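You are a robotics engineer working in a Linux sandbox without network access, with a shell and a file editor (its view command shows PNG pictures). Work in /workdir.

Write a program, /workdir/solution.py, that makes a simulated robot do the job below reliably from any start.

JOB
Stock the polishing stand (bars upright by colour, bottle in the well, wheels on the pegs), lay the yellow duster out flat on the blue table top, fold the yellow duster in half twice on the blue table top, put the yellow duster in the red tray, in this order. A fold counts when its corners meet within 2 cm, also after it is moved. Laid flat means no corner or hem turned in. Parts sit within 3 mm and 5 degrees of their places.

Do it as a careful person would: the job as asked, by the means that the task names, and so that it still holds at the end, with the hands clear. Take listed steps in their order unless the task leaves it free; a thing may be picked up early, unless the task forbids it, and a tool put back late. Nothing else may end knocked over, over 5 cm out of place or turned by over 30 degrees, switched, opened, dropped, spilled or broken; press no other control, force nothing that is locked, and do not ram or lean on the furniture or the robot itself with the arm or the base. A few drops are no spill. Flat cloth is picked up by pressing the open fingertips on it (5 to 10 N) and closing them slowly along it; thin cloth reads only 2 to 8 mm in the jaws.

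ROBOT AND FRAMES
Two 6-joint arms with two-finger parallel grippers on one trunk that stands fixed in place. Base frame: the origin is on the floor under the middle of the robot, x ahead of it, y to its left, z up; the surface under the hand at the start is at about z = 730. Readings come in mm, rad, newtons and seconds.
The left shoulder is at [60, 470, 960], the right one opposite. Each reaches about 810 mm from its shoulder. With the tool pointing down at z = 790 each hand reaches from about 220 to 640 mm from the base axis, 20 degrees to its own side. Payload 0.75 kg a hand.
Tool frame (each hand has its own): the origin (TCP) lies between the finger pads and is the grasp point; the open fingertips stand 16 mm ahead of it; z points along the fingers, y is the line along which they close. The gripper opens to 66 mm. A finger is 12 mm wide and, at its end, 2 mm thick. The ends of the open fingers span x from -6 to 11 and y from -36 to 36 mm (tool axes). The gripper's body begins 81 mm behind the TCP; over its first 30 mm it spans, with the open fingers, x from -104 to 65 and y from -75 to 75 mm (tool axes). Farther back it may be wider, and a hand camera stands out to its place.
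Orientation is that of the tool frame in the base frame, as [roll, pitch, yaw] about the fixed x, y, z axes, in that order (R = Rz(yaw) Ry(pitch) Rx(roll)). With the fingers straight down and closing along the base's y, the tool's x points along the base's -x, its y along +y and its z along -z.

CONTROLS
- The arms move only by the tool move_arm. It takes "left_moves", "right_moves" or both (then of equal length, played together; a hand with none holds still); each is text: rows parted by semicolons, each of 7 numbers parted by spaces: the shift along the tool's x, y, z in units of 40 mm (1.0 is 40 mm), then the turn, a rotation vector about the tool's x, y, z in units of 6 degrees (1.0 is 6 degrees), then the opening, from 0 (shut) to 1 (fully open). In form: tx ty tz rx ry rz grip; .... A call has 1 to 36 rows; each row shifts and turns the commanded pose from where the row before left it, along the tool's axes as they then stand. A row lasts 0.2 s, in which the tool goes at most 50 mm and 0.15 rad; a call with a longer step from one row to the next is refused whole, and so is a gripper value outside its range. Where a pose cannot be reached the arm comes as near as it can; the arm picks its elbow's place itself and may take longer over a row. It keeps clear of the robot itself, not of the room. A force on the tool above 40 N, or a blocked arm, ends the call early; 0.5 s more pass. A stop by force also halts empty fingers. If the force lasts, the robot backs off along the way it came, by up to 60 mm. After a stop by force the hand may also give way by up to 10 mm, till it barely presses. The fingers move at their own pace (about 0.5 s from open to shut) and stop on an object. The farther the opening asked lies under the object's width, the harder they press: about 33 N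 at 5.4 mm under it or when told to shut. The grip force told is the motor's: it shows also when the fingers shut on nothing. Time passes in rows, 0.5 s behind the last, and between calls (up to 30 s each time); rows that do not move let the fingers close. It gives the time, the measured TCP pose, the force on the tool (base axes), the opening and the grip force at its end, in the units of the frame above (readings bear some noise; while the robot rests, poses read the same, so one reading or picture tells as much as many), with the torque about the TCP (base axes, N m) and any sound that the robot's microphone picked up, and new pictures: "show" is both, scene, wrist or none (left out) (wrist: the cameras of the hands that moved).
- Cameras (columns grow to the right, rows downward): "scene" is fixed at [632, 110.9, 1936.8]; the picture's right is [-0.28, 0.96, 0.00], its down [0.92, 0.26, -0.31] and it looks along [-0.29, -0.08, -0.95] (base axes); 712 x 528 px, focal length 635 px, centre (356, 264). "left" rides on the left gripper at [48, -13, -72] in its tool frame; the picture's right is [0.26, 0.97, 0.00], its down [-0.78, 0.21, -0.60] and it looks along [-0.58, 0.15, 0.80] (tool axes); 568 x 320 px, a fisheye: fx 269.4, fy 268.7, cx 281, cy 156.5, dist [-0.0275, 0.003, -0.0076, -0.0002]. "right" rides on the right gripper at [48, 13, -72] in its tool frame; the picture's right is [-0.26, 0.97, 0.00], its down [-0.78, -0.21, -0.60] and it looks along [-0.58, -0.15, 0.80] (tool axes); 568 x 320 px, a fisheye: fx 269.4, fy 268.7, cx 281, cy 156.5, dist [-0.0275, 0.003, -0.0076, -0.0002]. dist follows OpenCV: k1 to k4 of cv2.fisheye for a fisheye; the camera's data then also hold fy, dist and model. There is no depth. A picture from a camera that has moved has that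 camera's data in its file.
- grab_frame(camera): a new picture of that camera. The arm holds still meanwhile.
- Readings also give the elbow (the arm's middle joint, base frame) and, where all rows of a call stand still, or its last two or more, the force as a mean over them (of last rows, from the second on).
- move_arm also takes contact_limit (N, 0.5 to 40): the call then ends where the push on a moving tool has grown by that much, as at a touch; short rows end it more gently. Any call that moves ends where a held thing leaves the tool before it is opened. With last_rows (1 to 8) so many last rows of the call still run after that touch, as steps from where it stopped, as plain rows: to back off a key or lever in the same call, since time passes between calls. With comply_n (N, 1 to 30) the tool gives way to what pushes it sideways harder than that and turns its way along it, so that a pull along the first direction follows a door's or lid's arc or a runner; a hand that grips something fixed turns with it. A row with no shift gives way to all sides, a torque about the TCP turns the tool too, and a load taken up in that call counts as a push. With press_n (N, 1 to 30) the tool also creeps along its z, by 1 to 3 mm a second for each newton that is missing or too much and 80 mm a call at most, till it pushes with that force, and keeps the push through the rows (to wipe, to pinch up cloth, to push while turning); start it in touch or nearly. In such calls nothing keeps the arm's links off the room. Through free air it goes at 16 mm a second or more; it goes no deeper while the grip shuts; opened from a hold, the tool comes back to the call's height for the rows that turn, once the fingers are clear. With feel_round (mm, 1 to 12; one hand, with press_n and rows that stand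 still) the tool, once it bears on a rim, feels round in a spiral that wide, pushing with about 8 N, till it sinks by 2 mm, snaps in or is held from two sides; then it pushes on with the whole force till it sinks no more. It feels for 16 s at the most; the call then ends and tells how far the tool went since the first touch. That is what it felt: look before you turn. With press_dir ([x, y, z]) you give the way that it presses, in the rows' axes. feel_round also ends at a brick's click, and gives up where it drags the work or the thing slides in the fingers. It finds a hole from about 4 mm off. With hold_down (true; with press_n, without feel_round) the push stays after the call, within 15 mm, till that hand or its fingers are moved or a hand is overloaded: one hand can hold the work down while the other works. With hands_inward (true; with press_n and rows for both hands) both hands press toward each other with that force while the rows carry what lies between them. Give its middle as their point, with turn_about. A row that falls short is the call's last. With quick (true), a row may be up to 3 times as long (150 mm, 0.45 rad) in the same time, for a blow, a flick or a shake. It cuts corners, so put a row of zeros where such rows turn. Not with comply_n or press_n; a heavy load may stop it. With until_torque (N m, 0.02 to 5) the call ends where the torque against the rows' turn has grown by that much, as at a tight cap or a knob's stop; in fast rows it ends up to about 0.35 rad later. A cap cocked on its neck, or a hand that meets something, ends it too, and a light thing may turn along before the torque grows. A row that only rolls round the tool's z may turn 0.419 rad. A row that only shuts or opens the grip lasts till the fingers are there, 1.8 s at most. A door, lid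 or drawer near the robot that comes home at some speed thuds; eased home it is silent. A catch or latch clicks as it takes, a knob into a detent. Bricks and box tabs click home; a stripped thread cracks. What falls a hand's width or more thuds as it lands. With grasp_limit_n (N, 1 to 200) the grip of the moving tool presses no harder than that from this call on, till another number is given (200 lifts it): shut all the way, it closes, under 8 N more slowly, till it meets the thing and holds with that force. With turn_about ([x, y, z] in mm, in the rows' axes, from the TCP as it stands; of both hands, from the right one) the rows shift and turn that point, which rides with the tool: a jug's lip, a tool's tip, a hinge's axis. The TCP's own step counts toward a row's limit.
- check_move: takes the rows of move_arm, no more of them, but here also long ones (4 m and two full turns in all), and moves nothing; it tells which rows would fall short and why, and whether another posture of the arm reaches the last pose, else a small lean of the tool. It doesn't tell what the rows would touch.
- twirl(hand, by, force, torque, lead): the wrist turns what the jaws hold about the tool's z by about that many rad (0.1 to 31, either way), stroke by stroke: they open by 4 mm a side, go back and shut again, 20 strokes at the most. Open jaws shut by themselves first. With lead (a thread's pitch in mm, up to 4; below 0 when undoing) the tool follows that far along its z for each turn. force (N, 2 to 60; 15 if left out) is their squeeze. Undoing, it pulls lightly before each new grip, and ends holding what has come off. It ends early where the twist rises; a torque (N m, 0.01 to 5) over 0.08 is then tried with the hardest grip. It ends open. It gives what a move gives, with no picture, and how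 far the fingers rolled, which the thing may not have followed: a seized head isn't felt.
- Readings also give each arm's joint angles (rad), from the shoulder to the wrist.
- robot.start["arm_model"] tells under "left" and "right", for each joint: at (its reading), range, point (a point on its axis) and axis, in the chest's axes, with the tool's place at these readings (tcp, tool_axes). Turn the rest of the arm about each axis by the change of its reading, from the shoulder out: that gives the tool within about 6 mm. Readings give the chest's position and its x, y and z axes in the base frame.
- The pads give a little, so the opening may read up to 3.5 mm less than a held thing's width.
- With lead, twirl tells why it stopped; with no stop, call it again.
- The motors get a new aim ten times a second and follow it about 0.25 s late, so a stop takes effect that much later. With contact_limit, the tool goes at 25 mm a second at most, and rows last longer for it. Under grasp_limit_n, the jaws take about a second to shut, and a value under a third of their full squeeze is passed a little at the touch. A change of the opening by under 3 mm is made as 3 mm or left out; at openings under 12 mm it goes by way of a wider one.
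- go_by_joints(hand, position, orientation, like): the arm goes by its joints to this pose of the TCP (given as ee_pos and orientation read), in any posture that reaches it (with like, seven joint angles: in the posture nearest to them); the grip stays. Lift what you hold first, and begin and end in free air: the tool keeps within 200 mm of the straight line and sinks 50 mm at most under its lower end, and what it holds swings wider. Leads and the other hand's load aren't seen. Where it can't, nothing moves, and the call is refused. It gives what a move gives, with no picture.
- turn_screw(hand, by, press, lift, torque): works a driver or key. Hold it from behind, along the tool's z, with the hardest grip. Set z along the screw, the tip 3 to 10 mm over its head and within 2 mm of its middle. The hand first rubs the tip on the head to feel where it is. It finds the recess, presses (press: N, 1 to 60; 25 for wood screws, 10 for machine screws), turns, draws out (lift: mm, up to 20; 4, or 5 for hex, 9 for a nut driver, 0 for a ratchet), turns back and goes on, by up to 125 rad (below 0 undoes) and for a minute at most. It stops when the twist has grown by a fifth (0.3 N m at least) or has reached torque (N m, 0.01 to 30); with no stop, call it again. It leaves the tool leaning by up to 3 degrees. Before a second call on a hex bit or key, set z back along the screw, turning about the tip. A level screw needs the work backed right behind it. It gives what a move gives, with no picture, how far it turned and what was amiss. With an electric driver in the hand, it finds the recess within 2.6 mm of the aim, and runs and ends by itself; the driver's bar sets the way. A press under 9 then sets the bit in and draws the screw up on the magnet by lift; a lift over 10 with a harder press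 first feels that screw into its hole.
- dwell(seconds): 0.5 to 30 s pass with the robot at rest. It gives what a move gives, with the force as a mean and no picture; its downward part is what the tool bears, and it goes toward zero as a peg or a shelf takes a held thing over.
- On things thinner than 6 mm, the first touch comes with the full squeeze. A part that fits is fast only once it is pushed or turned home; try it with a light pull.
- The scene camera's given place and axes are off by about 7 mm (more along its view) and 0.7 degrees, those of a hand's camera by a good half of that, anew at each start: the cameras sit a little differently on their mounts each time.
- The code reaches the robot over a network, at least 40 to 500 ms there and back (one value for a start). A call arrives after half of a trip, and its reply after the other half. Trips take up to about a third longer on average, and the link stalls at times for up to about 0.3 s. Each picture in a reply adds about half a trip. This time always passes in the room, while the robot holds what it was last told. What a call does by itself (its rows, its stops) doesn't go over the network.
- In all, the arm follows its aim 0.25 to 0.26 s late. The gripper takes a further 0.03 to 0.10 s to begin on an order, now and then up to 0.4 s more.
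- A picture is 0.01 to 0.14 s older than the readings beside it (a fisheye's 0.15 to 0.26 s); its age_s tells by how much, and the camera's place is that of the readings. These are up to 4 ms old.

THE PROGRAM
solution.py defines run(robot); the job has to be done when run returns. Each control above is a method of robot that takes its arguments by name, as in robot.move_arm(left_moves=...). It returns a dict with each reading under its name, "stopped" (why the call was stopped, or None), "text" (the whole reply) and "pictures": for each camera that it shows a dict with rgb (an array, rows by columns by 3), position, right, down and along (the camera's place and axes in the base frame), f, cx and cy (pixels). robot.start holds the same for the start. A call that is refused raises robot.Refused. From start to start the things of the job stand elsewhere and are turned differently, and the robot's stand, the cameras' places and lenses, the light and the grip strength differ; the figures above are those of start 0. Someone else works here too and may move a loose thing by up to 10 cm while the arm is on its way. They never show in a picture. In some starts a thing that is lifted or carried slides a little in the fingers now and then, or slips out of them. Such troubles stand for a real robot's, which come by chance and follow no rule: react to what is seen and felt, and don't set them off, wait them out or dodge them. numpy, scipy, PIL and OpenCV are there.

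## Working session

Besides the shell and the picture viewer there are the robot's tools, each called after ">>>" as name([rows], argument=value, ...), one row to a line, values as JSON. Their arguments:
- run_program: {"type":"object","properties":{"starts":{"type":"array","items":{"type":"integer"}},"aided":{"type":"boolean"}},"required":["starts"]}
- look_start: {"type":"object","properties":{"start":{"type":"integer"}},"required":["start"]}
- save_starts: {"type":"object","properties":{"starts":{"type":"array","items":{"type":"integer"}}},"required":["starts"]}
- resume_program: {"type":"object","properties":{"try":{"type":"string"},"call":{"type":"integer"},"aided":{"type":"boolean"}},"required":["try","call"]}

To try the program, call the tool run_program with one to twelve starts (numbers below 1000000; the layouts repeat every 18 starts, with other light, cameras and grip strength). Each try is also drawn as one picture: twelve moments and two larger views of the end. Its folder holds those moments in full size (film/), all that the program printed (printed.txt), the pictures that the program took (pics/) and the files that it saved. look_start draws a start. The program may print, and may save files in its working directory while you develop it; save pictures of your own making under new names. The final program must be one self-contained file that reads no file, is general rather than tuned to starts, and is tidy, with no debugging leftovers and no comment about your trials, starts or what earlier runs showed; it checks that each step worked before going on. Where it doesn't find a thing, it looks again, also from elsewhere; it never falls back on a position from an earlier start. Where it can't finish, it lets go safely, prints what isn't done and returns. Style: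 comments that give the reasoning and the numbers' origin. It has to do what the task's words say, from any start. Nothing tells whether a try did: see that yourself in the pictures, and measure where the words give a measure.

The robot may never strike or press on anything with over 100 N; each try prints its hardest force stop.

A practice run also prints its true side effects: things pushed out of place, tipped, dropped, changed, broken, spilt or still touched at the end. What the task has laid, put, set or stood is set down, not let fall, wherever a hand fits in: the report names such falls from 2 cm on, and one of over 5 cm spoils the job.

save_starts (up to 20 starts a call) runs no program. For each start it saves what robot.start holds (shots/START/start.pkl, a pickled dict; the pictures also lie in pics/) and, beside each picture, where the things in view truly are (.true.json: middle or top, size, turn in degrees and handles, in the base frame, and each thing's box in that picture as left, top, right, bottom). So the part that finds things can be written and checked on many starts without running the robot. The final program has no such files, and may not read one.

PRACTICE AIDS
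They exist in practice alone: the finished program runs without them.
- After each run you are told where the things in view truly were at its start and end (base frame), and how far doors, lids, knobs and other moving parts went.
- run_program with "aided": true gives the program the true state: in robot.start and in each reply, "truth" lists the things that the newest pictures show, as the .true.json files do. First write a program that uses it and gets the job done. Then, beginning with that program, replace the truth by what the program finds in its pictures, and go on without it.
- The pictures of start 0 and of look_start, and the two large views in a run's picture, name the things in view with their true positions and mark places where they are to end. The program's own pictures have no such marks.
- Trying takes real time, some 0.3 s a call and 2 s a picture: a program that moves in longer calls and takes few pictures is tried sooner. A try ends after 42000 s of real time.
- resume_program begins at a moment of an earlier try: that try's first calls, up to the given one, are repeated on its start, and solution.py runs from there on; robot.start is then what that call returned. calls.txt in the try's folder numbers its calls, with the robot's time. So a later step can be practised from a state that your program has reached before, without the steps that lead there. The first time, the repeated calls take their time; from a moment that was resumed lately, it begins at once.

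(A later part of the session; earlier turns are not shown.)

```bash
cd /workdir && cat src/00_head.py src/10_arm.py src/45_room.py
```

```text
"""Stock the polishing stand, spread the duster, fold it twice and put it in the tray.

Lengths are mm, angles rad, poses in the base frame unless a name says otherwise.
"""
import itertools

import cv2
import numpy as np
from scipy.ndimage import gaussian_filter1d, map_coordinates
from scipy.optimize import least_squares
from scipy.spatial.transform import Rotation

TABLE_Z = 730.0
TABLE_HALF = np.array([240.0, 500.0])
PLATFORM_X, PLATFORM_Z = 182.0, 836.0   # front edge and top of the slab that carries the arms
TIP = 16.0                              # the fingertips stand this far ahead of the TCP
FULL_OPEN = 66.0
UP = np.array([0.0, 0.0, 1.0])
DOWN = np.diag([-1.0, 1.0, -1.0])       # fingers down, closing along y, hand camera on the robot's side
DEG = np.pi / 180


class Failed(Exception):
    """A step could not be done."""


def rot_z(angle):
    c, s = np.cos(angle), np.sin(angle)
    return np.array([[c, -s, 0.0], [s, c, 0.0], [0.0, 0.0, 1.0]])


def rot_y(angle):
    c, s = np.cos(angle), np.sin(angle)
    return np.array([[c, 0.0, s], [0.0, 1.0, 0.0], [-s, 0.0, c]])


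def rot(vector):
    return cv2.Rodrigues(np.asarray(vector, float))[0]


def rotvec(matrix):
    return Rotation.from_matrix(matrix).as_rotvec()


def wrap(angle, period=2 * np.pi):
    return (angle + period / 2) % period - period / 2


def unit(vector):
    return vector / (np.linalg.norm(vector, axis=-1, keepdims=True) + 1e-12)


def norm(vector):
    return np.linalg.norm(vector, axis=-1)


def at(xy, height):
    """The point that lies `height` over the table at xy."""
    return np.array([xy[0], xy[1], TABLE_Z + height])


def hand_turn(yaw, lean=0.0):
    """Tool axes with the jaws level: `lean` swings the fingers from straight down toward heading `yaw`."""
    return rot_z(yaw) @ rot_y(-lean) @ DOWN


class Pose:
    """A rigid placement; `a * b` chains two, `a(points)` carries points into the outer frame."""

    def __init__(self, p=(0.0, 0.0, 0.0), R=np.eye(3)):
        self.p, self.R = np.array(p, float), np.array(R, float)

    def __mul__(self, other):
        return Pose(self(other.p), self.R @ other.R)

    def __call__(self, points):
        return np.asarray(points, float) @ self.R.T + self.p

    def inv(self):
        return Pose(-self.R.T @ self.p, self.R.T)

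    def moved(self, shift, turn=(0.0, 0.0, 0.0)):
        """Shifted, and turned about its own origin, along the outer axes."""
        return Pose(self.p + shift, rot(turn) @ self.R)

    def raised(self, height):
        return Pose(self.p + height * UP, self.R)

    def backed(self, distance):
        """Drawn back along its own z."""
        return Pose(self.p - distance * self.R[:, 2], self.R)

    def toward(self, other, part):
        return self.moved(part * (other.p - self.p), part * rotvec(other.R @ self.R.T))

    @property
    def yaw(self):
        return np.arctan2(self.R[1, 0], self.R[0, 0])


def on_table(x, y, yaw=0.0):
    return Pose((x, y, TABLE_Z), rot_z(yaw))
# ---------------------------------------------------------------- arms

ROW_MM, ROW_RAD = 48.0, 0.145           # just under what a row may do


class Arm:
    """One arm. Its joint angles are taken in the right arm's sense and always with the elbow up."""

    def __init__(self, name, start):
        self.name = name
        model = start["arm_model"][name]
        points, chest = np.array(model["point"]), np.array([0.0, 0.0, start["chest position"][2]])
        upper = points[3] - points[1]
        self.shoulder = points[1] + chest
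        self.upper, self.fore = norm(upper), norm(points[5] - points[3])
        self.hand = norm(np.array(model["tcp"]) - points[5])
        self.crook = np.arctan2(norm(upper[:2]), upper[2]) - model["at"][1]
        ranges = np.delete(np.array(model["range"]), 2, axis=0)
        # Stay off the joints' ends, off the stretched elbow and off the straight wrist.
        self.low = np.maximum(ranges[:, 0] + 0.08, [-9, -9, self.crook + 0.27, -2.0, 0.2, -9])
        self.high = np.minimum(ranges[:, 1] - 0.06, [9, 9, 2.75, 2.0, 9, 9])
        self.offset = np.zeros(6)       # true joint angles less their readings, found by calibration
        self.side = np.zeros(6)         # the way each joint last moved, -1 to 1
        self.slack = np.zeros(3)        # how far the aim lies inside what the hand presses on
        self.aim_R = DOWN.copy()        # rows are given in the commanded axes; they start straight down
        self.opening = FULL_OPEN
        self.read(start)

    def read(self, reply):
        turn = Rotation.from_euler("xyz", reply[self.name + "_orientation"]).as_matrix()
        self.read_pose = Pose(reply[self.name + "_ee_pos"], turn)
        self.read_q = self.solve(self.read_pose)
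        self.width = reply[self.name + "_width"]
        self.force = np.array(reply[self.name + "_contact_force"])

    @property
    def q(self):
        return self.read_q + self.offset

    @property
    def pose(self):
        return self.forward(self.q)

    def joints_at(self, q):
        """Elbow and wrist."""
        heading = rot_z(q[0])
        elbow = self.shoulder + heading @ rot_y(q[1] + self.crook)[:, 2] * self.upper
        return elbow, elbow + heading @ rot_y(q[1] + q[2])[:, 2] * self.fore

    def forward(self, q):
        R = rot_z(q[0]) @ rot_y(q[1] + q[2]) @ rot_z(q[3]) @ rot_y(q[4]) @ rot_z(q[5])
        return Pose(self.joints_at(q)[1] + self.hand * R[:, 2], R)

    def solve(self, pose):
        """Joint angles for a tool pose; beyond its reach the arm comes out stretched."""
        w = pose.p - self.hand * pose.R[:, 2] - self.shoulder
        cos_bend = (w @ w - self.upper ** 2 - self.fore ** 2) / (2 * self.upper * self.fore)
        bend = np.arccos(np.clip(cos_bend, -1, 1))
        slope = np.arctan2(np.hypot(w[0], w[1]), w[2])
        slope -= np.arctan2(self.fore * np.sin(bend), self.upper + self.fore * np.cos(bend))
        heading = np.arctan2(w[1], w[0])
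        M = (rot_z(heading) @ rot_y(slope + bend)).T @ pose.R
        return np.array([heading, slope - self.crook, bend + self.crook, np.arctan2(M[1, 2], M[0, 2]),
                         np.arccos(np.clip(M[2, 2], -1, 1)), np.arctan2(M[2, 1], -M[2, 0])])

    def room(self, pose):
        """How far the joint nearest to its limit stays off it; below zero the pose is out of reach."""
        q = self.solve(pose)
        return min((q - self.low).min(), (self.high - q).min())

    def play(self, q):
        """How far friction leaves each joint behind its aim: half the gap between the step responses
        in the two directions. It grows with the load, so at the shoulder with the wrist's reach."""
        reach = norm((self.joints_at(q)[1] - self.shoulder)[:2])
        return np.array([2.2, 2.5 + 0.028 * reach, 4.0, 2.0, 2.0, 1.0]) * 1e-3

    def aims(self, path):
        """Poses to command so that the true hand runs through `path`, friction allowed for."""
        last, side = self.q, self.side.copy()
        poses, sides = [self.forward(self.read_q + self.play(last) * side).moved(self.slack)], [side]
        for pose in path:
            q = np.clip(self.solve(pose), self.low - 0.05, self.high + 0.05)
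            side = np.clip(side + (q - last) / 1e-3, -1, 1)     # a step of 2 mrad counts as a reversal
            poses.append(self.forward(q - self.offset + self.play(q) * side))
            sides.append(side)
            last = q
        return poses, sides

    def swing(self, goal, here=None, speed=34.0):
        """A path through free air: the TCP on a straight line, the wrist unwinding as its joints must."""
        here = here or self.pose
        q0, q1 = self.solve(here), self.solve(goal)

        def along(part):
            by_joints = self.forward(q0 + part * (q1 - q0))
            return Pose(here.p + part * (goal.p - here.p), by_joints.R)

        steps = [along(part) for part in np.linspace(0, 1, 9)]
        if min(self.room(pose) for pose in steps[1:-1]) < min(0.0, self.room(here)):
            def along(part):
                return self.forward(q0 + part * (q1 - q0))
            steps = [along(part) for part in np.linspace(0, 1, 9)]
        return [along(part) for part in eased(rows_needed(steps, speed))]


def rows_needed(poses, speed):
    pairs = list(zip(poses, poses[1:]))
    return max(sum(norm(b.p - a.p) for a, b in pairs) / speed,
               sum(norm(rotvec(b.R @ a.R.T)) for a, b in pairs) / 0.11)


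def eased(rows):
    """Fractions of a way that takes `rows` rows at full speed, with a soft start and stop."""
    count = int(np.ceil(rows + (1.5 if rows > 1 else 0.5)))
    index = np.arange(count) + 0.5
    pace = np.minimum(1.0, np.minimum(index, count - index) / 1.5)
    return np.cumsum(pace) / pace.sum()


def line(start, goal, speed=30.0):
    """A straight path, `speed` mm a row at the most."""
    return [start.toward(goal, part) for part in eased(rows_needed([start, goal], speed))]


def through(poses, speed=30.0):
    return [pose for a, b in zip(poses, poses[1:]) for pose in line(a, b, speed)]


class Mover:
    """Plays paths of true tool poses on the robot."""

    def __init__(self, robot):
        self.robot = robot
        self.left, self.right = Arm("left", robot.start), Arm("right", robot.start)
        self.arms = (self.left, self.right)

    def other(self, arm):
        return self.left if arm is self.right else self.right

    def play(self, paths, openings=None, pressing=False, **options):
        """Run {arm: poses}. `openings` gives an arm one width, or one for each pose.

        With `pressing` the path ends against something. Returns why the robot stopped, or None.
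        """
        count = max(len(path) for path in paths.values())
        tracks = {}
        for arm, path in paths.items():
            widths = list(np.atleast_1d((openings or {}).get(arm, arm.opening)))
            widths += widths[-1:] * (count - len(widths))
            tracks[arm] = (*arm.aims(list(path) + [path[-1]] * (count - len(path))), widths)
        rows = {arm: [] for arm in paths}
        for i in range(count):
            pieces = max(max(norm(aims[i + 1].p - aims[i].p) / ROW_MM,
                             norm(rotvec(aims[i + 1].R @ aims[i].R.T)) / ROW_RAD)
                         for aims, _, _ in tracks.values())
            pieces = int(pieces / (3 if options.get("quick") else 1)) + 1
            for arm, (aims, sides, widths) in tracks.items():
                step = ((aims[i + 1].p - aims[i].p) / pieces, rotvec(aims[i + 1].R @ aims[i].R.T) / pieces)
                rows[arm] += [(*step, widths[i], sides[i + 1])] * pieces
        stopped = None
        for first in range(0, len(next(iter(rows.values()))), 36):
            stopped = self.send({arm: rows[arm][first:first + 36] for arm in paths}, options)
            if stopped:
                break
        for arm, path in paths.items():
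            short = path[-1].p[2] - arm.pose.p[2]
            arm.slack = min(0.0, short) * UP if pressing and not stopped else np.zeros(3)
        return stopped

    def send(self, rows, options):
        texts, turns = {}, {}
        for arm, steps in rows.items():
            R, lines, turns[arm] = arm.aim_R, [], []
            for shift, turn, width, _ in steps:
                numbers = [*(R.T @ shift / 40), *(R.T @ turn / (6 * DEG)), np.clip(width / FULL_OPEN, 0, 1)]
                lines.append(" ".join("%.5f" % number for number in numbers))
                R = rot(turn) @ R
                turns[arm].append(R)
            texts[arm.name + "_moves"] = ";".join(lines)
        reply = self.robot.move_arm(**texts, **options)
        for arm in self.arms:
            arm.read(reply)
        for arm, steps in rows.items():
            done = -1
            if reply["stopped"]:
                words = reply["stopped"].replace(":", " ").replace(",", " ").split()
                numbers = [int(b) for a, b in zip(words, words[1:]) if a == "row" and b.isdigit()]
                done = min(numbers[0], len(steps)) - 1 if numbers else -1
            arm.aim_R, arm.opening, arm.side = turns[arm][done], steps[done][2], steps[done][3]
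            if norm(rotvec(arm.aim_R @ arm.read_pose.R.T)) > 5 * DEG:
                arm.aim_R = arm.read_pose.R     # the robot has taken its aim back to where it stands
        return reply["stopped"]

    def go(self, arm, *goals, speed=30.0, opening=None, **options):
        """Straight lines through the goals."""
        openings = None if opening is None else {arm: opening}
        return self.play({arm: through([arm.pose, *goals], speed)}, openings, **options)

    def hold_still(self, openings, rows=1, **options):
        """Rows without motion, in which the fingers go to {arm: width, or one width for each row}."""
        steps = {arm: [(np.zeros(3), np.zeros(3), width, arm.side) for width in np.resize(widths, rows)]
                 for arm, widths in openings.items()}
        return self.send(steps, options)

    def press(self, arm, force, way):
        """Creep straight down, by about `way` mm, till the hand pushes with `force`."""
        rows = min(36, int(max(0.0, way) / 3.2) + 4)        # through the air it creeps 16 mm a second
        self.play({arm: [arm.pose.raised(-1.5)] * rows}, pressing=True,
                  press_n=force, press_dir=list(arm.aim_R.T @ -UP))

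    def settle(self, goals, within=1.2, tries=3):
        """Correct what friction has left between the hands and their goals."""
        for _ in range(tries):
            off = {arm: [goal] for arm, goal in goals.items()
                   if norm((arm.pose.p - goal.p) * [1, 1, 0.5]) > within}
            if not off:
                return
            self.play(off)
# ---------------------------------------------------------------- keeping the hand clear

TIP_X = 3.4                             # the middle of the fingertips along the tool's x
FLIGHT = 105.0                          # over the table; the tallest thing, the bottle in its well, is 86


def spaced(*ranges):
    return np.array(list(itertools.product(*(np.linspace(a, b, int((b - a) / 14) + 2) if b > a else [a]
                                             for a, b in ranges))))


# The gripper's body as described, and a box round the camera.
HAND_BODY = np.vstack([spaced((-104, 65), (-75, 75), (-81, -81)), spaced((30, 72), (-34, 34), (-61, -61)),
                       spaced((72, 72), (-34, 34), (-110, -75)), spaced((65, 65), (-75, 75), (-125, -95)),
                       spaced((-104, -104), (-40, 40), (-125, -95)), spaced((45, 45), (-40, 40), (-200, -140))])


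def hand_points(width):
    """Points on the hand in the tool frame. The fingers widen and thicken from their tips on."""
    fingers = [(x, side * (width / 2 + out), TIP - up) for up in range(0, 76, 6) for side in (-1, 1)
               for x in (-1.4 - 0.19 * up, 8.2 + 0.15 * up) for out in (0.0, 2 + 0.6 * up)]
    return np.vstack([fingers, HAND_BODY])


class Columns:
    """Obstacles as upright columns: (pose, half sizes, rounding, top over the table) each."""

    def __init__(self, columns):
        self.middles = np.array([pose.p[:2] for pose, *_ in columns])
        self.turns = np.exp(-1j * np.array([pose.yaw for pose, *_ in columns]))
        self.halves, self.radii, self.tops = (np.array([column[k] for column in columns], float) for k in (1, 2, 3))

    def clearance(self, points):
        local = ((points[:, None, :2] - self.middles) @ (1, 1j)) * self.turns
        dx, dy = np.abs(local.real) - self.halves[:, 0], np.abs(local.imag) - self.halves[:, 1]
        aside = np.hypot(dx.clip(0), dy.clip(0)) + np.maximum(dx, dy).clip(None, 0) - self.radii
        over = points[:, 2:] - TABLE_Z - self.tops
        return (np.hypot(aside.clip(0), over.clip(0)) + np.maximum(aside, over).clip(None, 0)).min()


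class Pilot(Finder):
    """Moves the hands between the things."""

    def obstacles(self, but=None):
        stand = self.stand
        columns = [(on_table(PLATFORM_X - 500, 0), (500, 590), 0, PLATFORM_Z - TABLE_Z),
                   (self.table * Pose((TABLE_HALF[0] + 470, 0, 0)), (500, 2000), 0, 2000),    # the wall's rails
                   (stand * Pose((np.mean(RACK[:2]), np.mean(RACK[2:]), 0)),
                    (np.ptp(RACK[:2]) / 2, np.ptp(RACK[2:]) / 2), 0, RACK_TOP),
                   (stand * Pose((*WELL, 0)), (0, 0), WELL_RADIUS, RACK_TOP)]
        columns += [(stand * Pose((*peg, 0)), (0, 0), 5, PEG_TOP) for peg in PEGS]
        columns += [(self.tray * Pose(R=rot_z(k * np.pi / 2)) * Pose((TRAY_HALF - 3, 0, 0)), (3, TRAY_HALF), 0, TRAY_RIM)
                    for k in range(4)]
        for part in self.loose + self.seated:
            if part is but:
                continue
            top = part.points[:, 2].max() - TABLE_Z
            if part.upright and part.kind != "bar":
                columns.append((part.pose, (0, 0), SHAPES[part.kind][:, 0].max(), top))
            else:
                (x, y), size, angle = cv2.minAreaRect(part.points[:, :2].astype(np.float32))
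                columns.append((on_table(x, y, angle * DEG), np.divide(size, 2), 0, top))
        return Columns(columns)

    def fly(self, arm, goal, load=np.zeros((0, 3)), opening=None, but=None):
        """Swing to a goal, by the lowest arc that keeps the hand and its load (tool frame) clear."""
        columns, here = self.obstacles(but), arm.pose
        points = np.vstack([hand_points(max(arm.width, opening or 0)), load])
        enough = min(15.0, columns.clearance(here(points)) - 3, columns.clearance(goal(points)) - 3)
        ways = []
        for height in (0, FLIGHT + 10, FLIGHT + 50, FLIGHT + 100):
            a, b = (pose.raised(max(0.0, TABLE_Z + height - pose(points)[:, 2].min())) for pose in (here, goal))
            path = (line(here, a) if a.p[2] > here.p[2] else []) + arm.swing(b, a)
            path += line(b, goal) if b.p[2] > goal.p[2] else []
            ways.append((min(columns.clearance(pose(points)) for pose in path), path))
            if ways[-1][0] > enough:
                break
        return self.play({arm: max(ways, key=lambda way: way[0])[1]}, None if opening is None else {arm: opening})
```

```bash
cd /workdir && cat src/30_world.py
```

```text
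# ---------------------------------------------------------------- the fixed things and calibration

# The stand in its own frame (middle of the plate, on the table), measured in close pictures of it.
PLATE_HALF, PLATE_TOP, RACK_TOP, PEG_TOP = (62.0, 130.0), 8.0, 26.5, 38.0
STAND_BOX = (-62.0, 62.0, -130.0, 130.0, 0.0, RACK_TOP)
RACK = (11.3, 62.3, -70.5, 130.4)
POCKETS = [(36.7, 28.0 + 60.1 * k) for k in (-1, 0, 1)]
TAG_X, TAG_HALF = (13.7, 21.4), 17.0
WELL, WELL_RADIUS = (35.0, -100.0), 23.0
PEGS = [(-25.0, 85.2 * k) for k in (1, 0, -1)]
BAR_COLOURS = ("blue", "green", "brown")


def stand_edges():
    (x, y), z = PLATE_HALF, PLATE_TOP
    edges = [edge_line((-x, -y, z), (-x, y, z), (1, 0, 0), RED),
             edge_line((-x, -y, z), (10, -y, z), (0, 1, 0), RED),
             edge_line((-x, y, z), (5, y, z), (0, -1, 0), RED),
             edge_box(*RACK, RACK_TOP, RED, 1),
             edge_ring((*WELL, RACK_TOP - 0.6), WELL_RADIUS, RED, 1),
             edge_ring((WELL[0] - 0.2, WELL[1], RACK_TOP - 0.6), 16.8, RED, -1)]
    for px, py in POCKETS:
        edges.append(edge_box(*TAG_X, py - TAG_HALF, py + TAG_HALF, RACK_TOP, (0.5, 0.2, 0.3), -1, 2.5))
        # The far wall's chamfer is bright, so that edge shows 1.6 mm short of the opening's.
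        edges.append(edge_box(px - 12.6, px + 10.7, py - 19.0, py + 19.0, RACK_TOP, GREEN, -1))
    return np.vstack(edges)


def table_edges():
    """The near edge and both ends of the blue top; the far edge lies in the wall's shade."""
    x, y = TABLE_HALF - 0.7             # the rim is a little rounded
    return np.vstack([edge_line((-x, -y, 0), (-x, y, 0), (1, 0, 0), BLUISH, 10),
                      edge_line((-x, -y, 0), (x, -y, 0), (0, 1, 0), BLUE, 10),
                      edge_line((-x, y, 0), (x, y, 0), (0, -1, 0), BLUE, 10)])


def fingertip_edges(width):
    """The outline of both fingertips as the hand camera sees it, in the tool frame."""
    edges = []
    for side in (-1, 1):
        near, far = np.array([8.2, side * width / 2, TIP]), np.array([-1.4, side * width / 2, TIP])
        edges += [edge_line(near, far, (0, -side, 0), LIGHT, 0.8),
                  edge_line(near + (0, side * 0.5, 0), near + (1.4, side * 9.0, -14), (0, 0, 1), LIGHT, 1.2),
                  edge_line(far, far + (-2.1, 0, -14), (0, -side, 0), LIGHT, 1.2)]
    return np.vstack(edges)


STAND_EDGES, TABLE_EDGES = stand_edges(), table_edges()


def finger_bodies(width):
    """Corner points of two convex bodies that hold the fingers, in the tool frame."""
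    return [np.array([(x, side * (width / 2 + y), z) for z, xs, ys in
                      ((TIP, (-2, 9), (0, 2)), (-35, (-11, 16), (0, 36)), (-62, (-16, 24), (0, 46)))
                      for x in xs for y in ys]) for side in (-1, 1)]


def box_points(x0, x1, y0, y1, z0, z1):
    return np.array(list(itertools.product((x0, x1), (y0, y1), (z0, z1))), float)


def arm_bodies(arm):
    """Corner points of convex bodies that hold an arm, in the base frame."""
    elbow, wrist = arm.joints_at(arm.q)
    cube, pose = box_points(-55, 55, -55, 55, -55, 55), arm.pose
    return [np.vstack([cube + arm.shoulder, cube + elbow]), np.vstack([cube + elbow, cube + wrist]),
            pose(box_points(-115, 70, -80, 80, -200, -60)), *(pose(body) for body in finger_bodies(arm.width))]


class World(Mover):
    """The robot with what its cameras have learnt about its own errors and the fixed things.

    The joints' readings are off by a constant angle each, and every camera sits a little off its
    given place. All of these are fitted together to the edges of the stand and of the table.
    """

    # How far each unknown may be expected to be off: a little over what the robot's description gives.
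    SPREAD = {"scene": [6.0, 6.0, 12.0] + [0.7 * DEG] * 3, "stand": [50.0, 50.0, 0.2], "table": [50.0, 50.0, 0.2]}
    for hand in ("left", "right"):
        SPREAD[hand] = [0.7 * DEG] * 3 + [3 * DEG] * 3
        SPREAD[hand + " mount"] = [4.0, 4.0, 6.0] + [0.3 * DEG] * 3

    def __init__(self, robot):
        super().__init__(robot)
        self.errors = {name: np.zeros(len(spread)) for name, spread in self.SPREAD.items()}
        pictures = robot.start["pictures"]
        self.given = {"scene": given_pose(pictures["scene"])}
        for arm in self.arms:
            self.given[arm.name] = arm.read_pose.inv() * given_pose(pictures[arm.name])
        self.sightings, self.references = [], {}
        self.tag_votes = np.zeros((len(POCKETS), len(BAR_COLOURS)))

    def mount(self, arm, errors=None):
        """The hand camera in the tool frame."""
        error = (errors or self.errors)[arm.name + " mount"]
        return self.given[arm.name].moved(error[:3], error[3:])

    def camera_pose(self, arm, read_q, errors):
        if arm is None:
            return self.given["scene"].moved(errors["scene"][:3], errors["scene"][3:])
        return arm.forward(read_q + errors[arm.name]) * self.mount(arm, errors)

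    def thing_pose(self, name, errors=None):
        return on_table(*(self.given[name] + (errors or self.errors)[name]))

    @property
    def stand(self):
        return self.thing_pose("stand")

    @property
    def table(self):
        return self.thing_pose("table")

    def look(self, arm=None):
        """A new picture from an arm's camera, or from the scene camera."""
        name = arm.name if arm else "scene"
        picture = self.robot.grab_frame(camera=name)["pictures"][name]
        read_q = arm.read_q if arm else None
        view = View(picture, self.camera_pose(arm, read_q, self.errors))
        view.arm, view.read_q = arm, read_q
        if arm:
            rows, columns = np.indices(view.clear.shape)
            view.clear = np.hypot(columns - view.lens.centre[0], rows - view.lens.centre[1]) < 265   # the lens's rim
            for body in finger_bodies(arm.width):
                view.cover(arm.pose(body), 3)
        else:
            for body in arm_bodies(self.left) + arm_bodies(self.right):
                view.cover(body, 0)
            view.cover(box_points(-240, PLATFORM_X, -590, 590, PLATFORM_Z - 60, PLATFORM_Z), 0)
        if name not in self.references:
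            self.references[name] = view.table_chroma(self.over_table(view.spots(), -10))
        view.reference = self.references[name]
        return view

    def over_table(self, points, margin=0.0):
        """Which points lie over the blue top, widened by `margin`; till that is found, right ahead."""
        if "table" not in self.given:
            return (np.abs(points[..., :2] - (450, 100)) < (200, 400)).all(-1)
        return (np.abs(self.table.inv()(points)[..., :2]) < TABLE_HALF + margin).all(-1)

    def seen_from(self, view, thing, errors=None):
        """The camera's pose in a thing's frame."""
        errors = errors or self.errors
        if thing == "fingers":
            return self.mount(view.arm, errors)
        return self.thing_pose(thing, errors).inv() * self.camera_pose(view.arm, view.read_q, errors)

    def adjust(self, scale=0.6):
        """Fit all errors to all sightings."""
        names = list(self.SPREAD)
        spread = np.concatenate([self.SPREAD[name] for name in names])
        cuts = np.cumsum([len(self.SPREAD[name]) for name in names])[:-1]

        def residuals(x):
            errors = dict(zip(names, np.split(x, cuts)))
            # Neighbouring samples share their errors, so each counts for less than its own 0.3 px.
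            return np.concatenate([x / spread] + [
                softened(matches.misses(self.seen_from(matches.view, thing, errors)), scale) * 0.7
                for thing, matches in self.sightings])

        x = least_squares(residuals, np.concatenate([self.errors[name] for name in names]),
                          x_scale=spread, max_nfev=12).x
        self.errors = dict(zip(names, np.split(x, cuts)))
        for arm in self.arms:
            arm.offset = self.errors[arm.name]

    def sight_stand(self, view, search):
        """Match the stand's edges, from a camera whose direction may be `search` off. True if found."""
        guess = self.seen_from(view, "stand")
        steps = np.arange(-search, search + 1e-6, 0.8 * DEG) if search else [0.0]
        rolls = (-3 * DEG, 0.0, 3 * DEG) if search else [0.0]
        trials = [guess * Pose(R=rot(turn)) for turn in itertools.product(steps, steps, rolls)]
        trials.sort(key=lambda pose: -edge_score(view, pose, STAND_EDGES[::2]))
        fits = []
        for trial in trials[:4]:
            x, hits, sought = fit_edges(view, STAND_EDGES, lambda x: trial.moved(x[:3], x[3:]),
                                        [10.0] * 3 + [0.05] * 3, (6, 4, 3, 2))
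            fits.append((hits, sought, trial.moved(x[:3], x[3:])))
        hits, sought, pose = max(fits, key=lambda fit: fit[0])
        note("stand seen", view.arm.name, hits, sought)
        if hits < max(50, 0.5 * sought):
            return False
        self.sightings.append(("stand", Matches(view, pose, STAND_EDGES, 2)))
        for k, (_, y) in enumerate(POCKETS):
            pixels = view.project([(np.mean(TAG_X), y + dy, RACK_TOP) for dy in range(-12, 13, 4)], pose)
            columns, rows = np.rint(pixels[view.shows(pixels)]).astype(int).T
            self.tag_votes[k] += [view.painted(colour)[rows, columns].sum() for colour in BAR_COLOURS]
        return True

    def sight_fingers(self, views):
        """Match the fingertips' outline, which ties the camera's mount to the jaws.

        In the mean of several pictures the dark fingers stay sharp and all else blurs to grey.
        """
        arm = views[0].arm
        mean = View(dict(views[0].picture, rgb=np.mean([view.rgb for view in views], 0)), views[0].pose)
        mean.arm = arm
        edges, guess = fingertip_edges(arm.width), self.given[arm.name]
        trials = [guess.moved(shift) for shift in itertools.product(range(-10, 11), range(-8, 9), range(-12, 13, 4))]
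        trial = max(trials, key=lambda pose: edge_score(mean, pose, edges[::2]))
        x, hits, sought = fit_edges(mean, edges, trial.moved, [3.0] * 3, (6, 4, 3, 2))
        note("fingers seen", arm.name, hits, sought, trial.moved(x).p - guess.p)
        if hits > 0.5 * sought:
            self.sightings += 2 * [("fingers", Matches(mean, trial.moved(x), edges, 2))]

    def sight_table(self, view, reach):
        matches = Matches(view, self.seen_from(view, "table"), TABLE_EDGES, reach)
        self.sightings.append(("table", matches))

    def park(self, *arms):
        """Beside the shoulders the hands hide nothing of the table from above."""
        paths = {}
        for arm in arms or self.arms:
            outward = np.sign(arm.shoulder[1])
            goal = Pose(arm.shoulder + (215, outward * 170, 10), hand_turn(outward * 20 * DEG))
            if norm(arm.pose.p - goal.p) > 40:
                paths[arm] = arm.swing(goal)
        if paths:
            self.play(paths)

    def find_table_and_stand(self, view):
        """First places of both in the scene camera's picture. True if they are found."""
        def best_of(edges, trials, blur):
            return max(trials, key=lambda t: edge_score(view, on_table(*t).inv() * view.pose, edges, blur))

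        blue = blobs((norm(view.chroma - view.reference) < 0.09) & view.clear, 5000)
        if not blue:
            return False
        spots = view.lift(mask_pixels(grown(blue[0], -2)), 0)[:, :2]
        middle = np.percentile(spots, (1, 99), axis=0).mean(0)
        trials = itertools.product(middle[0] + np.arange(-60, 61, 10), middle[1] + np.arange(-100, 101, 10),
                                   np.arange(-8, 9, 2) * DEG)
        self.given["table"] = np.array(best_of(TABLE_EDGES[::2], trials, 3.0))

        grey = blobs(grown(grown(view.painted("grey") & self.over_table(view.spots(), -15), -2), 2), 1500)
        if not grey:
            return False
        middle = np.median(view.lift(mask_pixels(grey[0]), 12), 0)
        trials = itertools.product(middle[0] + np.arange(-18, 19, 6), middle[1] + np.arange(-18, 19, 6),
                                   np.arange(-180, 180, 4) * DEG)
        self.given["stand"] = np.array(best_of(STAND_EDGES[::3], trials, 2.0))
        for reach in (6, 4, 2, 2):
            self.sightings = [("stand", Matches(view, self.seen_from(view, "stand"), STAND_EDGES, reach))]
            self.sight_table(view, 2 * reach)
            self.adjust(reach / 4)
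        matches = self.sightings[0][1]
        note("scene stand", matches.hits(self.seen_from(view, "stand")), matches.sought, self.stand.p, self.table.p)
        return matches.hits(self.seen_from(view, "stand")) > 0.45 * matches.sought

    def viewpoint(self, arm, target, yaw, lean, lowest=150.0):
        """The nearest pose in reach whose camera has `target` in the free part of its picture."""
        R = hand_turn(yaw, lean)
        sight = R @ unit(np.array([-0.4, -0.08 * np.sign(self.given[arm.name].p[1]), 0.92]))
        for distance in range(150, 560, 20):
            pose = Pose(target - distance * sight - R @ self.given[arm.name].p, R)
            if (pose.p[2] > TABLE_Z + lowest and arm.room(pose) > 0.03 and pose.p[0] > PLATFORM_X + 60
                    and pose.p[0] < self.table.p[0] + TABLE_HALF[0] - 150):
                return pose
        return None

    def calibrate(self):
        self.park()
        if not any(self.find_table_and_stand(self.look()) for _ in range(3)):
            raise Failed("the stand and the table were not found")
        # Views of the stand that differ in heading and lean separate the joints' errors;
        # views along the table's edges carry the fit into the rest of the left arm's work space.
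        plans = {self.right: [(0, 0), (50, 10), (-45, 0), (80, 25), (10, -20), (25, 30)],
                 self.left: [(-55, 20), (-85, 30), (-30, 35), (-110, 20), (-65, 40)]}
        for arm, turns in plans.items():
            views, seen = [], 0
            for yaw, lean in turns:
                pose = self.viewpoint(arm, self.stand.p, yaw * DEG, lean * DEG)
                if pose is None or seen == 4:
                    continue
                self.play({arm: arm.swing(pose)})
                views.append(self.look(arm))
                if self.sight_stand(views[-1], 2.4 * DEG if seen else 8.8 * DEG):
                    seen += 1
                    self.adjust()
            if not seen:
                raise Failed("the %s hand's camera did not find the stand" % arm.name)
            for spot, yaw in (((-170, -50), -130), ((-150, 330), 70)) if arm is self.left else (((-170, -250), 120),):
                pose = self.viewpoint(arm, self.table((*spot, 0)), yaw * DEG, 0.0)
                if pose is not None:
                    self.play({arm: arm.swing(pose)})
                    views.append(self.look(arm))
            self.park(arm)
            self.sight_fingers(views)
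            earlier = list(self.sightings)
            for reach in (8, 4, 2):
                self.sightings = list(earlier)
                for view in views:
                    self.sight_table(view, reach)
                self.adjust(max(0.6, reach / 4))


def note(*words):
    pass


cloth_truth = checkpoint = note
```

```bash
cd /workdir && cat src/50_stock.py
```

```text
# ---------------------------------------------------------------- stocking the stand

SYMMETRIES = {"bar": [np.eye(3), np.diag([-1, -1, 1]), np.diag([1, -1, -1]), np.diag([-1, 1, -1])],
              "bottle": [rot_z(k * 15 * DEG) for k in range(24)]}
SYMMETRIES["wheel"] = SYMMETRIES["bottle"]
# N. The plastic bottle gets a light grip; a wheel needs a firm one, or the peg's top tips it in the jaws.
SQUEEZE = {"bar": 28.0, "bottle": 20.0, "wheel": 40.0}


class Grip:
    """A way to hold a kind of part: `tool` is the tool's pose in the part's frame."""

    def __init__(self, kind, heading, lean):
        # The fingers cross the part's axis at `cross` and end `beyond` it: high on a bar and clear of
        # the rack, on the bottle's straight side, and with 3 mm to spare under them on a wheel.
        cross, beyond = {"bar": (23.0, 12.0), "bottle": (2.0, 12.0), "wheel": (1.5, 5.5)}[kind]
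        if lean < -40 * DEG:
            beyond = 5.0                # these grips are for a fallen part, which lies low
        R = hand_turn(heading, lean)
        self.tool = Pose(cross * UP + R @ (-TIP_X, 0, beyond - TIP), R)
        self.width = np.ptp(SHAPES[kind] @ R[:, 1])
        self.opening = min(FULL_OPEN, self.width + 16)
        self.square = abs(np.sin(2 * heading)) < 0.1


# Leaning forward lengthens the reach. A fallen part is stood up by leaning from +42 to -48 degrees.
LEANS = np.radians([0, 8, 16, 24, 31, 37, 42, 46, 50, -12, -24, -36, -48, -90])
# Where a bar's faces can't be got at, it is taken across a diagonal and moved into the open.
DIAGONAL = np.arctan2(11, 17)
GRIPS = {kind: [Grip(kind, heading, lean) for lean in LEANS for heading in headings]
         for kind, headings in (("bar", (0, np.pi / 2, DIAGONAL, -DIAGONAL)), ("bottle", [0]), ("wheel", [0]))}


def hovering(tool, height):
    """The tool drawn back along the fingers till their tips are so high over the table."""
    tips = tool((TIP_X, 0, TIP))[2] - TABLE_Z
    return tool.backed(max(0.0, height - tips) / -tool.R[2, 2])


class Seat:
    """A part's place. `rim` is how far over it the part meets the pocket, well or peg."""

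    def __init__(self, colour, pose, rim=0.0):
        self.colour, self.pose, self.rim = colour, pose, rim


class Stocker(Pilot):

    def seats(self):
        """Bars, bottle, wheels. The far seats come first, so that no filled one is in the hand's way."""
        def seat(colour, xy, top):
            return Seat(colour, self.stand * Pose((*xy, PLATE_TOP - SHAPES[KINDS[colour]][:, 2].min())), top - PLATE_TOP)

        def far_first(seats):
            return sorted(seats, key=lambda seat: -norm(seat.pose.p - self.right.shoulder))

        order = max(itertools.permutations(range(3)), key=lambda order: self.tag_votes[range(3), order].sum())
        return (far_first([seat(BAR_COLOURS[k], pocket, RACK_TOP) for k, pocket in zip(order, POCKETS)])
                + [seat("red", WELL, RACK_TOP)] + far_first([seat("grey", peg, PEG_TOP) for peg in PEGS]))

    def merit(self, arm, tool, opening, underside, columns):
        """How well a hand fits at a pose, and the gap that it leaves to other things; None if it can't be there."""
        if abs(tool.R[2, 1]) > 0.2 or tool.R[2, 2] > -0.55 or arm.room(tool) < 0:
            return None
        hover = hovering(tool, FLIGHT)
        room = min(arm.room(pose) for pose in (tool, hover, tool.raised(FLIGHT)))
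        points = hand_points(opening)
        if room < 0 or tool(points)[:, 2].min() < underside + 2 or tool(HAND_BODY)[:, 2].min() < underside + 12:
            return None
        gap = min(columns.clearance(pose(points)) for pose in (tool, tool.toward(hover, 0.5), hover))
        q = arm.solve(tool)
        lean = np.arccos(min(1.0, -tool.R[2, 2]))
        return min(gap, 14) + 30 * min(room, 0.2) - 7 * lean - 2 * abs(q[3]) - 1.5 * abs(q[5]), gap

    def holds(self, part, pose, spare, least):
        """For each arm and grip, the best tool pose at a part's pose, with a gap of at least `least`."""
        columns, best = self.obstacles(part), {}
        underside = pose(SHAPES[part.kind])[:, 2].min()
        for arm, grip, turn in itertools.product(self.arms, GRIPS[part.kind], SYMMETRIES[part.kind]):
            tool = pose * Pose(R=turn) * grip.tool
            merit = self.merit(arm, tool, min(grip.width + spare, FULL_OPEN), underside, columns)
            if merit and merit[1] >= least and merit[0] > best.get((arm, grip), (-99,))[0]:
                best[arm, grip] = merit[0], tool
        return best

    def free_spots(self, part):
        """Places on the table where a part can be set down to be taken anew, the roomiest nearby first."""
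        columns, spots = self.obstacles(part), []
        for x, y in itertools.product(range(-190, 120, 40), range(-440, 200, 40)):
            spot = self.table((x, y, 0))
            gap = min(columns.clearance(spot[None]), norm(self.heap - spot).min(initial=999))
            if gap > 55 and not self.on_stand(spot, 45) and norm(spot - self.tray.p) > TRAY_HALF:
                spots.append((min(gap, 110) - 0.08 * norm(spot - part.pose.p), spot[:2]))
        return [spot for _, spot in sorted(spots, key=lambda pair: -pair[0])[:14]]

    def plan(self, part, seat):
        """The next carry on the way to the seat: arm, grip, the tool's pose at both ends, and the goal."""
        def carry(picks, puts, goal):
            common = [key for key in picks if key in puts and (key[1].square or goal is not seat)]
            if common:
                key = max(common, key=lambda key: picks[key][0] + puts[key][0] + 30 * key[1].square)
                return (*key, picks[key][1], puts[key][1], goal)
            return None

        for least in (7.0, 2.0):
            picks, finals = self.holds(part, part.pose, 16, least), self.holds(part, seat.pose, 8, least)
            if carry(picks, finals, seat):
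                return carry(picks, finals, seat)
            # No one grip suits both ends: go by way of a free spot, turning the part or standing it up.
            yaws = self.stand.yaw + np.radians((0, 90, 45, 135) if part.kind == "bar" else [0])
            spots = self.free_spots(part) if picks and finals else []
            for spot, yaw in itertools.product(spots, yaws):
                stop = Seat(part.colour, resting(part.kind, *spot, yaw))
                between = self.holds(part, stop.pose, 16, 10.0)
                if carry(between, finals, seat) and carry(picks, between, stop):
                    return carry(picks, between, stop)
            for spot, yaw in itertools.product([] if part.upright else spots[:5], np.radians(range(0, 360, 45))):
                stop = Seat(part.colour, Pose(at(spot, part.pose.p[2] - TABLE_Z), rot_z(yaw) @ part.pose.R))
                between = self.holds(part, stop.pose, 16, 10.0)
                if carry(between, self.holds(part, resting(part.kind, *spot), 16, 10.0), stop) and \
                        carry(picks, between, stop):
                    return carry(picks, between, stop)
        return None

    def search(self, colour):
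        """Look for loose parts of a colour: from above, then with the hands out of the way, then with them."""
        def found():
            return [part for part in self.loose if part.colour == colour]

        self.notice(self.look())
        if not found():
            self.park()
            self.notice(self.look())
        for y, x in itertools.product(range(-400, 401, 160), (-150, 60)):
            if found():
                break
            spot = self.table((x, y, 0))
            arm = min(self.arms, key=lambda arm: norm(arm.shoulder - spot))
            for yaw, lean in ((0, 0), (0, 25), (70, 0), (-70, 0), (130, 0), (-130, 0)):
                pose = self.viewpoint(arm, spot, np.arctan2(*(spot - arm.shoulder)[1::-1]) + yaw * DEG, lean * DEG, 200)
                if pose:
                    self.park(self.other(arm))
                    self.fly(arm, pose, opening=FULL_OPEN)
                    self.notice(self.look(arm))
                    break
        return found()

    def pick(self, arm, part, grip, tool):
        """Take a part. Returns it as last seen, or None if it isn't where the plan had it or isn't gripped."""
        self.park(self.other(arm))
        top = part.points[:, 2].max() - TABLE_Z
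        self.fly(arm, hovering(tool, FLIGHT + 10), opening=FULL_OPEN)
        for height in (top + 14, 0):
            view = self.look(arm)
            near = [new for new in (self.notice(view) if height else []) if new.colour == part.colour
                    and norm(new.pose.p - part.pose.p) < 15]
            seen = near[0] if near else tracked(view, part)
            turns = [rotvec(seen.pose.R @ turn @ part.pose.R.T) for turn in SYMMETRIES[part.kind]] if seen else [UP]
            turn = min(turns, key=norm) * (part.kind == "bar" or not part.upright)
            self.loose = [other for other in self.loose if other is not part and other is not seen] + [seen] * bool(seen)
            if not seen or norm(turn) > 15 * DEG:
                note("pick: not seen or turned", part.colour, turn)
                self.go(arm, hovering(tool, FLIGHT + 10))
                return None
            note("pick: seen", part.colour, seen.match, seen.pose.p - part.pose.p, turn[2] / DEG)
            turn = rot_z(turn[2])
            tool, part = Pose(seen.pose.p + turn @ (tool.p - part.pose.p), turn @ tool.R), seen
            if height:
                self.go(arm, hovering(tool, height), speed=15, opening=grip.opening)
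        self.go(arm, tool.backed(8), speed=10)
        self.go(arm, tool, speed=5)
        self.hold_still({arm: 0}, 2, grasp_limit_n=SQUEEZE[part.kind])
        note("pick: shut", arm.width, grip.width, arm.pose.p - tool.p)
        if not (-7 if grip.square else -25) < arm.width - grip.width < 2.5:
            self.hold_still({arm: grip.opening})
            self.go(arm, hovering(tool, FLIGHT + 10), speed=15)
            return None
        return part

    def held_pose(self, view, part, held):
        """Where the part sits in the tool frame, given where it last sat; None if the picture doesn't tell.

        Between the jaws it can slide along the tool's x and z, and turn about y.
        """
        hand = view.arm.pose

        def slid(start):
            return lambda v: hand * Pose(v[:3], rot(v[3:])) * start

        def spread(mm, degrees):
            return mm, 0.7, mm, 0.7 * DEG, degrees * DEG, 0.7 * DEG

        starts = [held] + [Pose((x, 0, z), rot_y(turn * DEG)) * held
                           for x, z, turn in ((0, 5, 0), (0, 10, 0), (5, 3, 0), (-5, 3, 0), (0, 2, 10), (0, 2, -10))]
        near = grown(view.silhouette(hand(held(SHAPES[part.kind]))), 50)
        for blob, _ in itertools.islice(patches(view, part.colour, near), 0 if part.kind == "wheel" else 1):
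            starts.insert(1, hand.inv() * Outline(view, blob).fit(COLOURED[part.kind], slid(held), spread(8, 10)))
        best = None, 0.4
        for start in starts:
            pose, share = sharpened(view, part.kind, slid(start), spread(3, 2), (7, 4, 2, 2))
            if share > best[1] + 0.05:
                best = hand.inv() * pose, share
            if best[1] > 0.7:
                break
        note("held", best[1], best[0] and (best[0].p - held.p, rotvec(best[0].R @ held.R.T) / DEG))
        return best[0]

    def stand_shift(self, view, hidden):
        """What carries the stand from its calibrated place to where this picture has it."""
        for body in [hidden] + [part.points for part in self.seated + self.loose]:
            view.cover(body, 4)
        guess = self.seen_from(view, "stand")
        x, hits, sought = fit_edges(view, STAND_EDGES, lambda x: guess.moved(x[:3], x[3:]),
                                    [2.0] * 3 + [0.3 * DEG] * 3, (6, 4, 2, 2))
        note("stand shift", hits, sought, x[:3], x[3:] / DEG)
        if hits < max(25, 0.5 * sought):
            return Pose()
        return view.pose * guess.moved(x[:3], x[3:]).inv() * self.stand.inv()

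    def lower(self, arm, tool, rim):
        """Take the held part down to where the tool is at `tool`. True if it gets there."""
        def over():
            return arm.pose.p[2] - tool.p[2]

        def aside():
            return norm((arm.pose.p - tool.p)[:2])

        # Each call starts from the measured pose, so short steps take out the joints' lag. They all
        # go down: after a step up the shoulder would stick while the wrist swings the part outward.
        self.go(arm, tool.raised(rim + 15), speed=10)
        while over() > rim + 4.5 and arm.width > 10:
            before = over()
            if self.play({arm: [tool.raised(before - 4.0)]}) or (over() > before - 0.3 and arm.force[2] > 20):
                return False
        note("entry", arm.pose.p - tool.raised(rim).p)
        if aside() > 5 or arm.width < 10:
            return False
        self.press(arm, 4, over())
        if over() > rim - 6 > 0 and aside() < 4 and arm.width > 10:
            self.hold_still({arm: 0}, 3, press_n=5, press_dir=list(arm.aim_R.T @ -UP), feel_round=4)
            note("felt", arm.pose.p - tool.p)
        if 2.5 < over() < max(rim - 6, 10) and arm.width > 10:
            self.press(arm, 10, over())
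        note("down", arm.pose.p - tool.p)
        return over() < max(5.0, 0.3 * rim) and aside() < 6 and arm.width > 10

    def refuge(self, arm, part, held):
        """A place to set the held part down: upright in a free spot, else back where it came from."""
        columns = self.obstacles()
        for spot, yaw in itertools.product(self.free_spots(part), np.radians(range(0, 360, 30))):
            pose = resting(part.kind, *spot, yaw)
            merit = self.merit(arm, pose * held.inv(), FULL_OPEN, TABLE_Z, columns)
            if merit and merit[1] > 5 and arm.room(pose * held.inv()) > 0.05:
                return Seat(part.colour, pose)
        return Seat(part.colour, part.pose)

    def put(self, arm, part, grip, tool, seat):
        """Carry the part just gripped to a seat and leave it there. False if it has to be found anew."""
        held, aim = grip.tool.inv(), tool * grip.tool.inv()
        shape = SHAPES[part.kind]
        held = Pose(arm.pose.inv()(part.pose.p) * (1, 0, 1), held.R)
        self.loose = [other for other in self.loose if other is not part]
        # Straight up, unless something stands so close that the part is better drawn out along the fingers.
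        here, columns = arm.pose, self.obstacles()
        gaps = [columns.clearance(pose(held(shape))) for pose in (here.raised(30), here.backed(30))]
        self.go(arm, here.raised(FLIGHT) if gaps[0] > min(8.0, gaps[1]) else here.backed(FLIGHT), speed=20)
        for tries_left in range(5, -1, -1):
            # A part that has turned in the jaws may have put its seat out of reach.
            if tries_left == 1 or arm.room(aim * held.inv()) < -0.04:
                seat = self.refuge(arm, part, held)
                aim = seat.pose
            # From back along the fingers the camera has both the part and the stand in view.
            tool = aim * held.inv()
            if arm.width > 10:
                self.fly(arm, tool.backed((seat.rim + 32) / -tool.R[2, 2]), held(shape))
            if arm.width < 10:
                note("dropped")
                self.hold_still({arm: FULL_OPEN})
                self.park(arm)
                return False
            view = self.look(arm)
            held = self.held_pose(view, part, held) or held
            shift = self.stand_shift(view, arm.pose(held(shape))) if seat.rim else Pose()
            tool = shift * aim * held.inv()
            if tries_left and arm.room(aim * held.inv()) < -0.04:
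                continue
            self.go(arm, Pose(at(tool.p, arm.pose.p[2] - TABLE_Z), tool.R), speed=15)
            if self.lower(arm, tool, seat.rim) or not tries_left:
                break
            self.go(arm, tool.raised(seat.rim + 32), speed=10)
        self.hold_still({arm: min(FULL_OPEN, grip.width + (8 if seat.rim else 16))}, 2)
        self.go(arm, hovering(tool, aim(shape)[:, 2].max() - TABLE_Z + 20), speed=10)
        self.go(arm, hovering(tool, FLIGHT + 10), opening=FULL_OPEN)
        placed = Part(part.colour, aim)
        if seat.rim and tracked(self.look(arm), Part(part.colour, shift * aim)):
            self.seated.append(placed)
            return True
        if not seat.rim:
            self.loose.append(placed)
        return False

    def fill(self, seat):
        for _ in range(10):
            plans = [(part, self.plan(part, seat)) for part in self.search(seat.colour)]
            plans = [(part, plan) for part, plan in plans if plan]
            if not plans:
                continue
            part, (arm, grip, pick, put, goal) = max(plans, key=lambda pair: pair[1][4] is seat)
            note("PLAN", part.colour, part.pose.p, arm.name, "lean", np.arccos(-pick.R[2, 2]) / DEG, "width", grip.width, "direct", goal is seat)
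            part = self.pick(arm, part, grip, pick)
            if part and self.put(arm, part, grip, put, goal):
                return
        raise Failed("a %s is not in the stand" % KINDS[seat.colour])

    def stock(self):
        if not any(self.find_tray(self.look()) for _ in range(3)):
            raise Failed("the tray was not found")
        for seat in self.seats():
            self.fill(seat)
        self.park()
```

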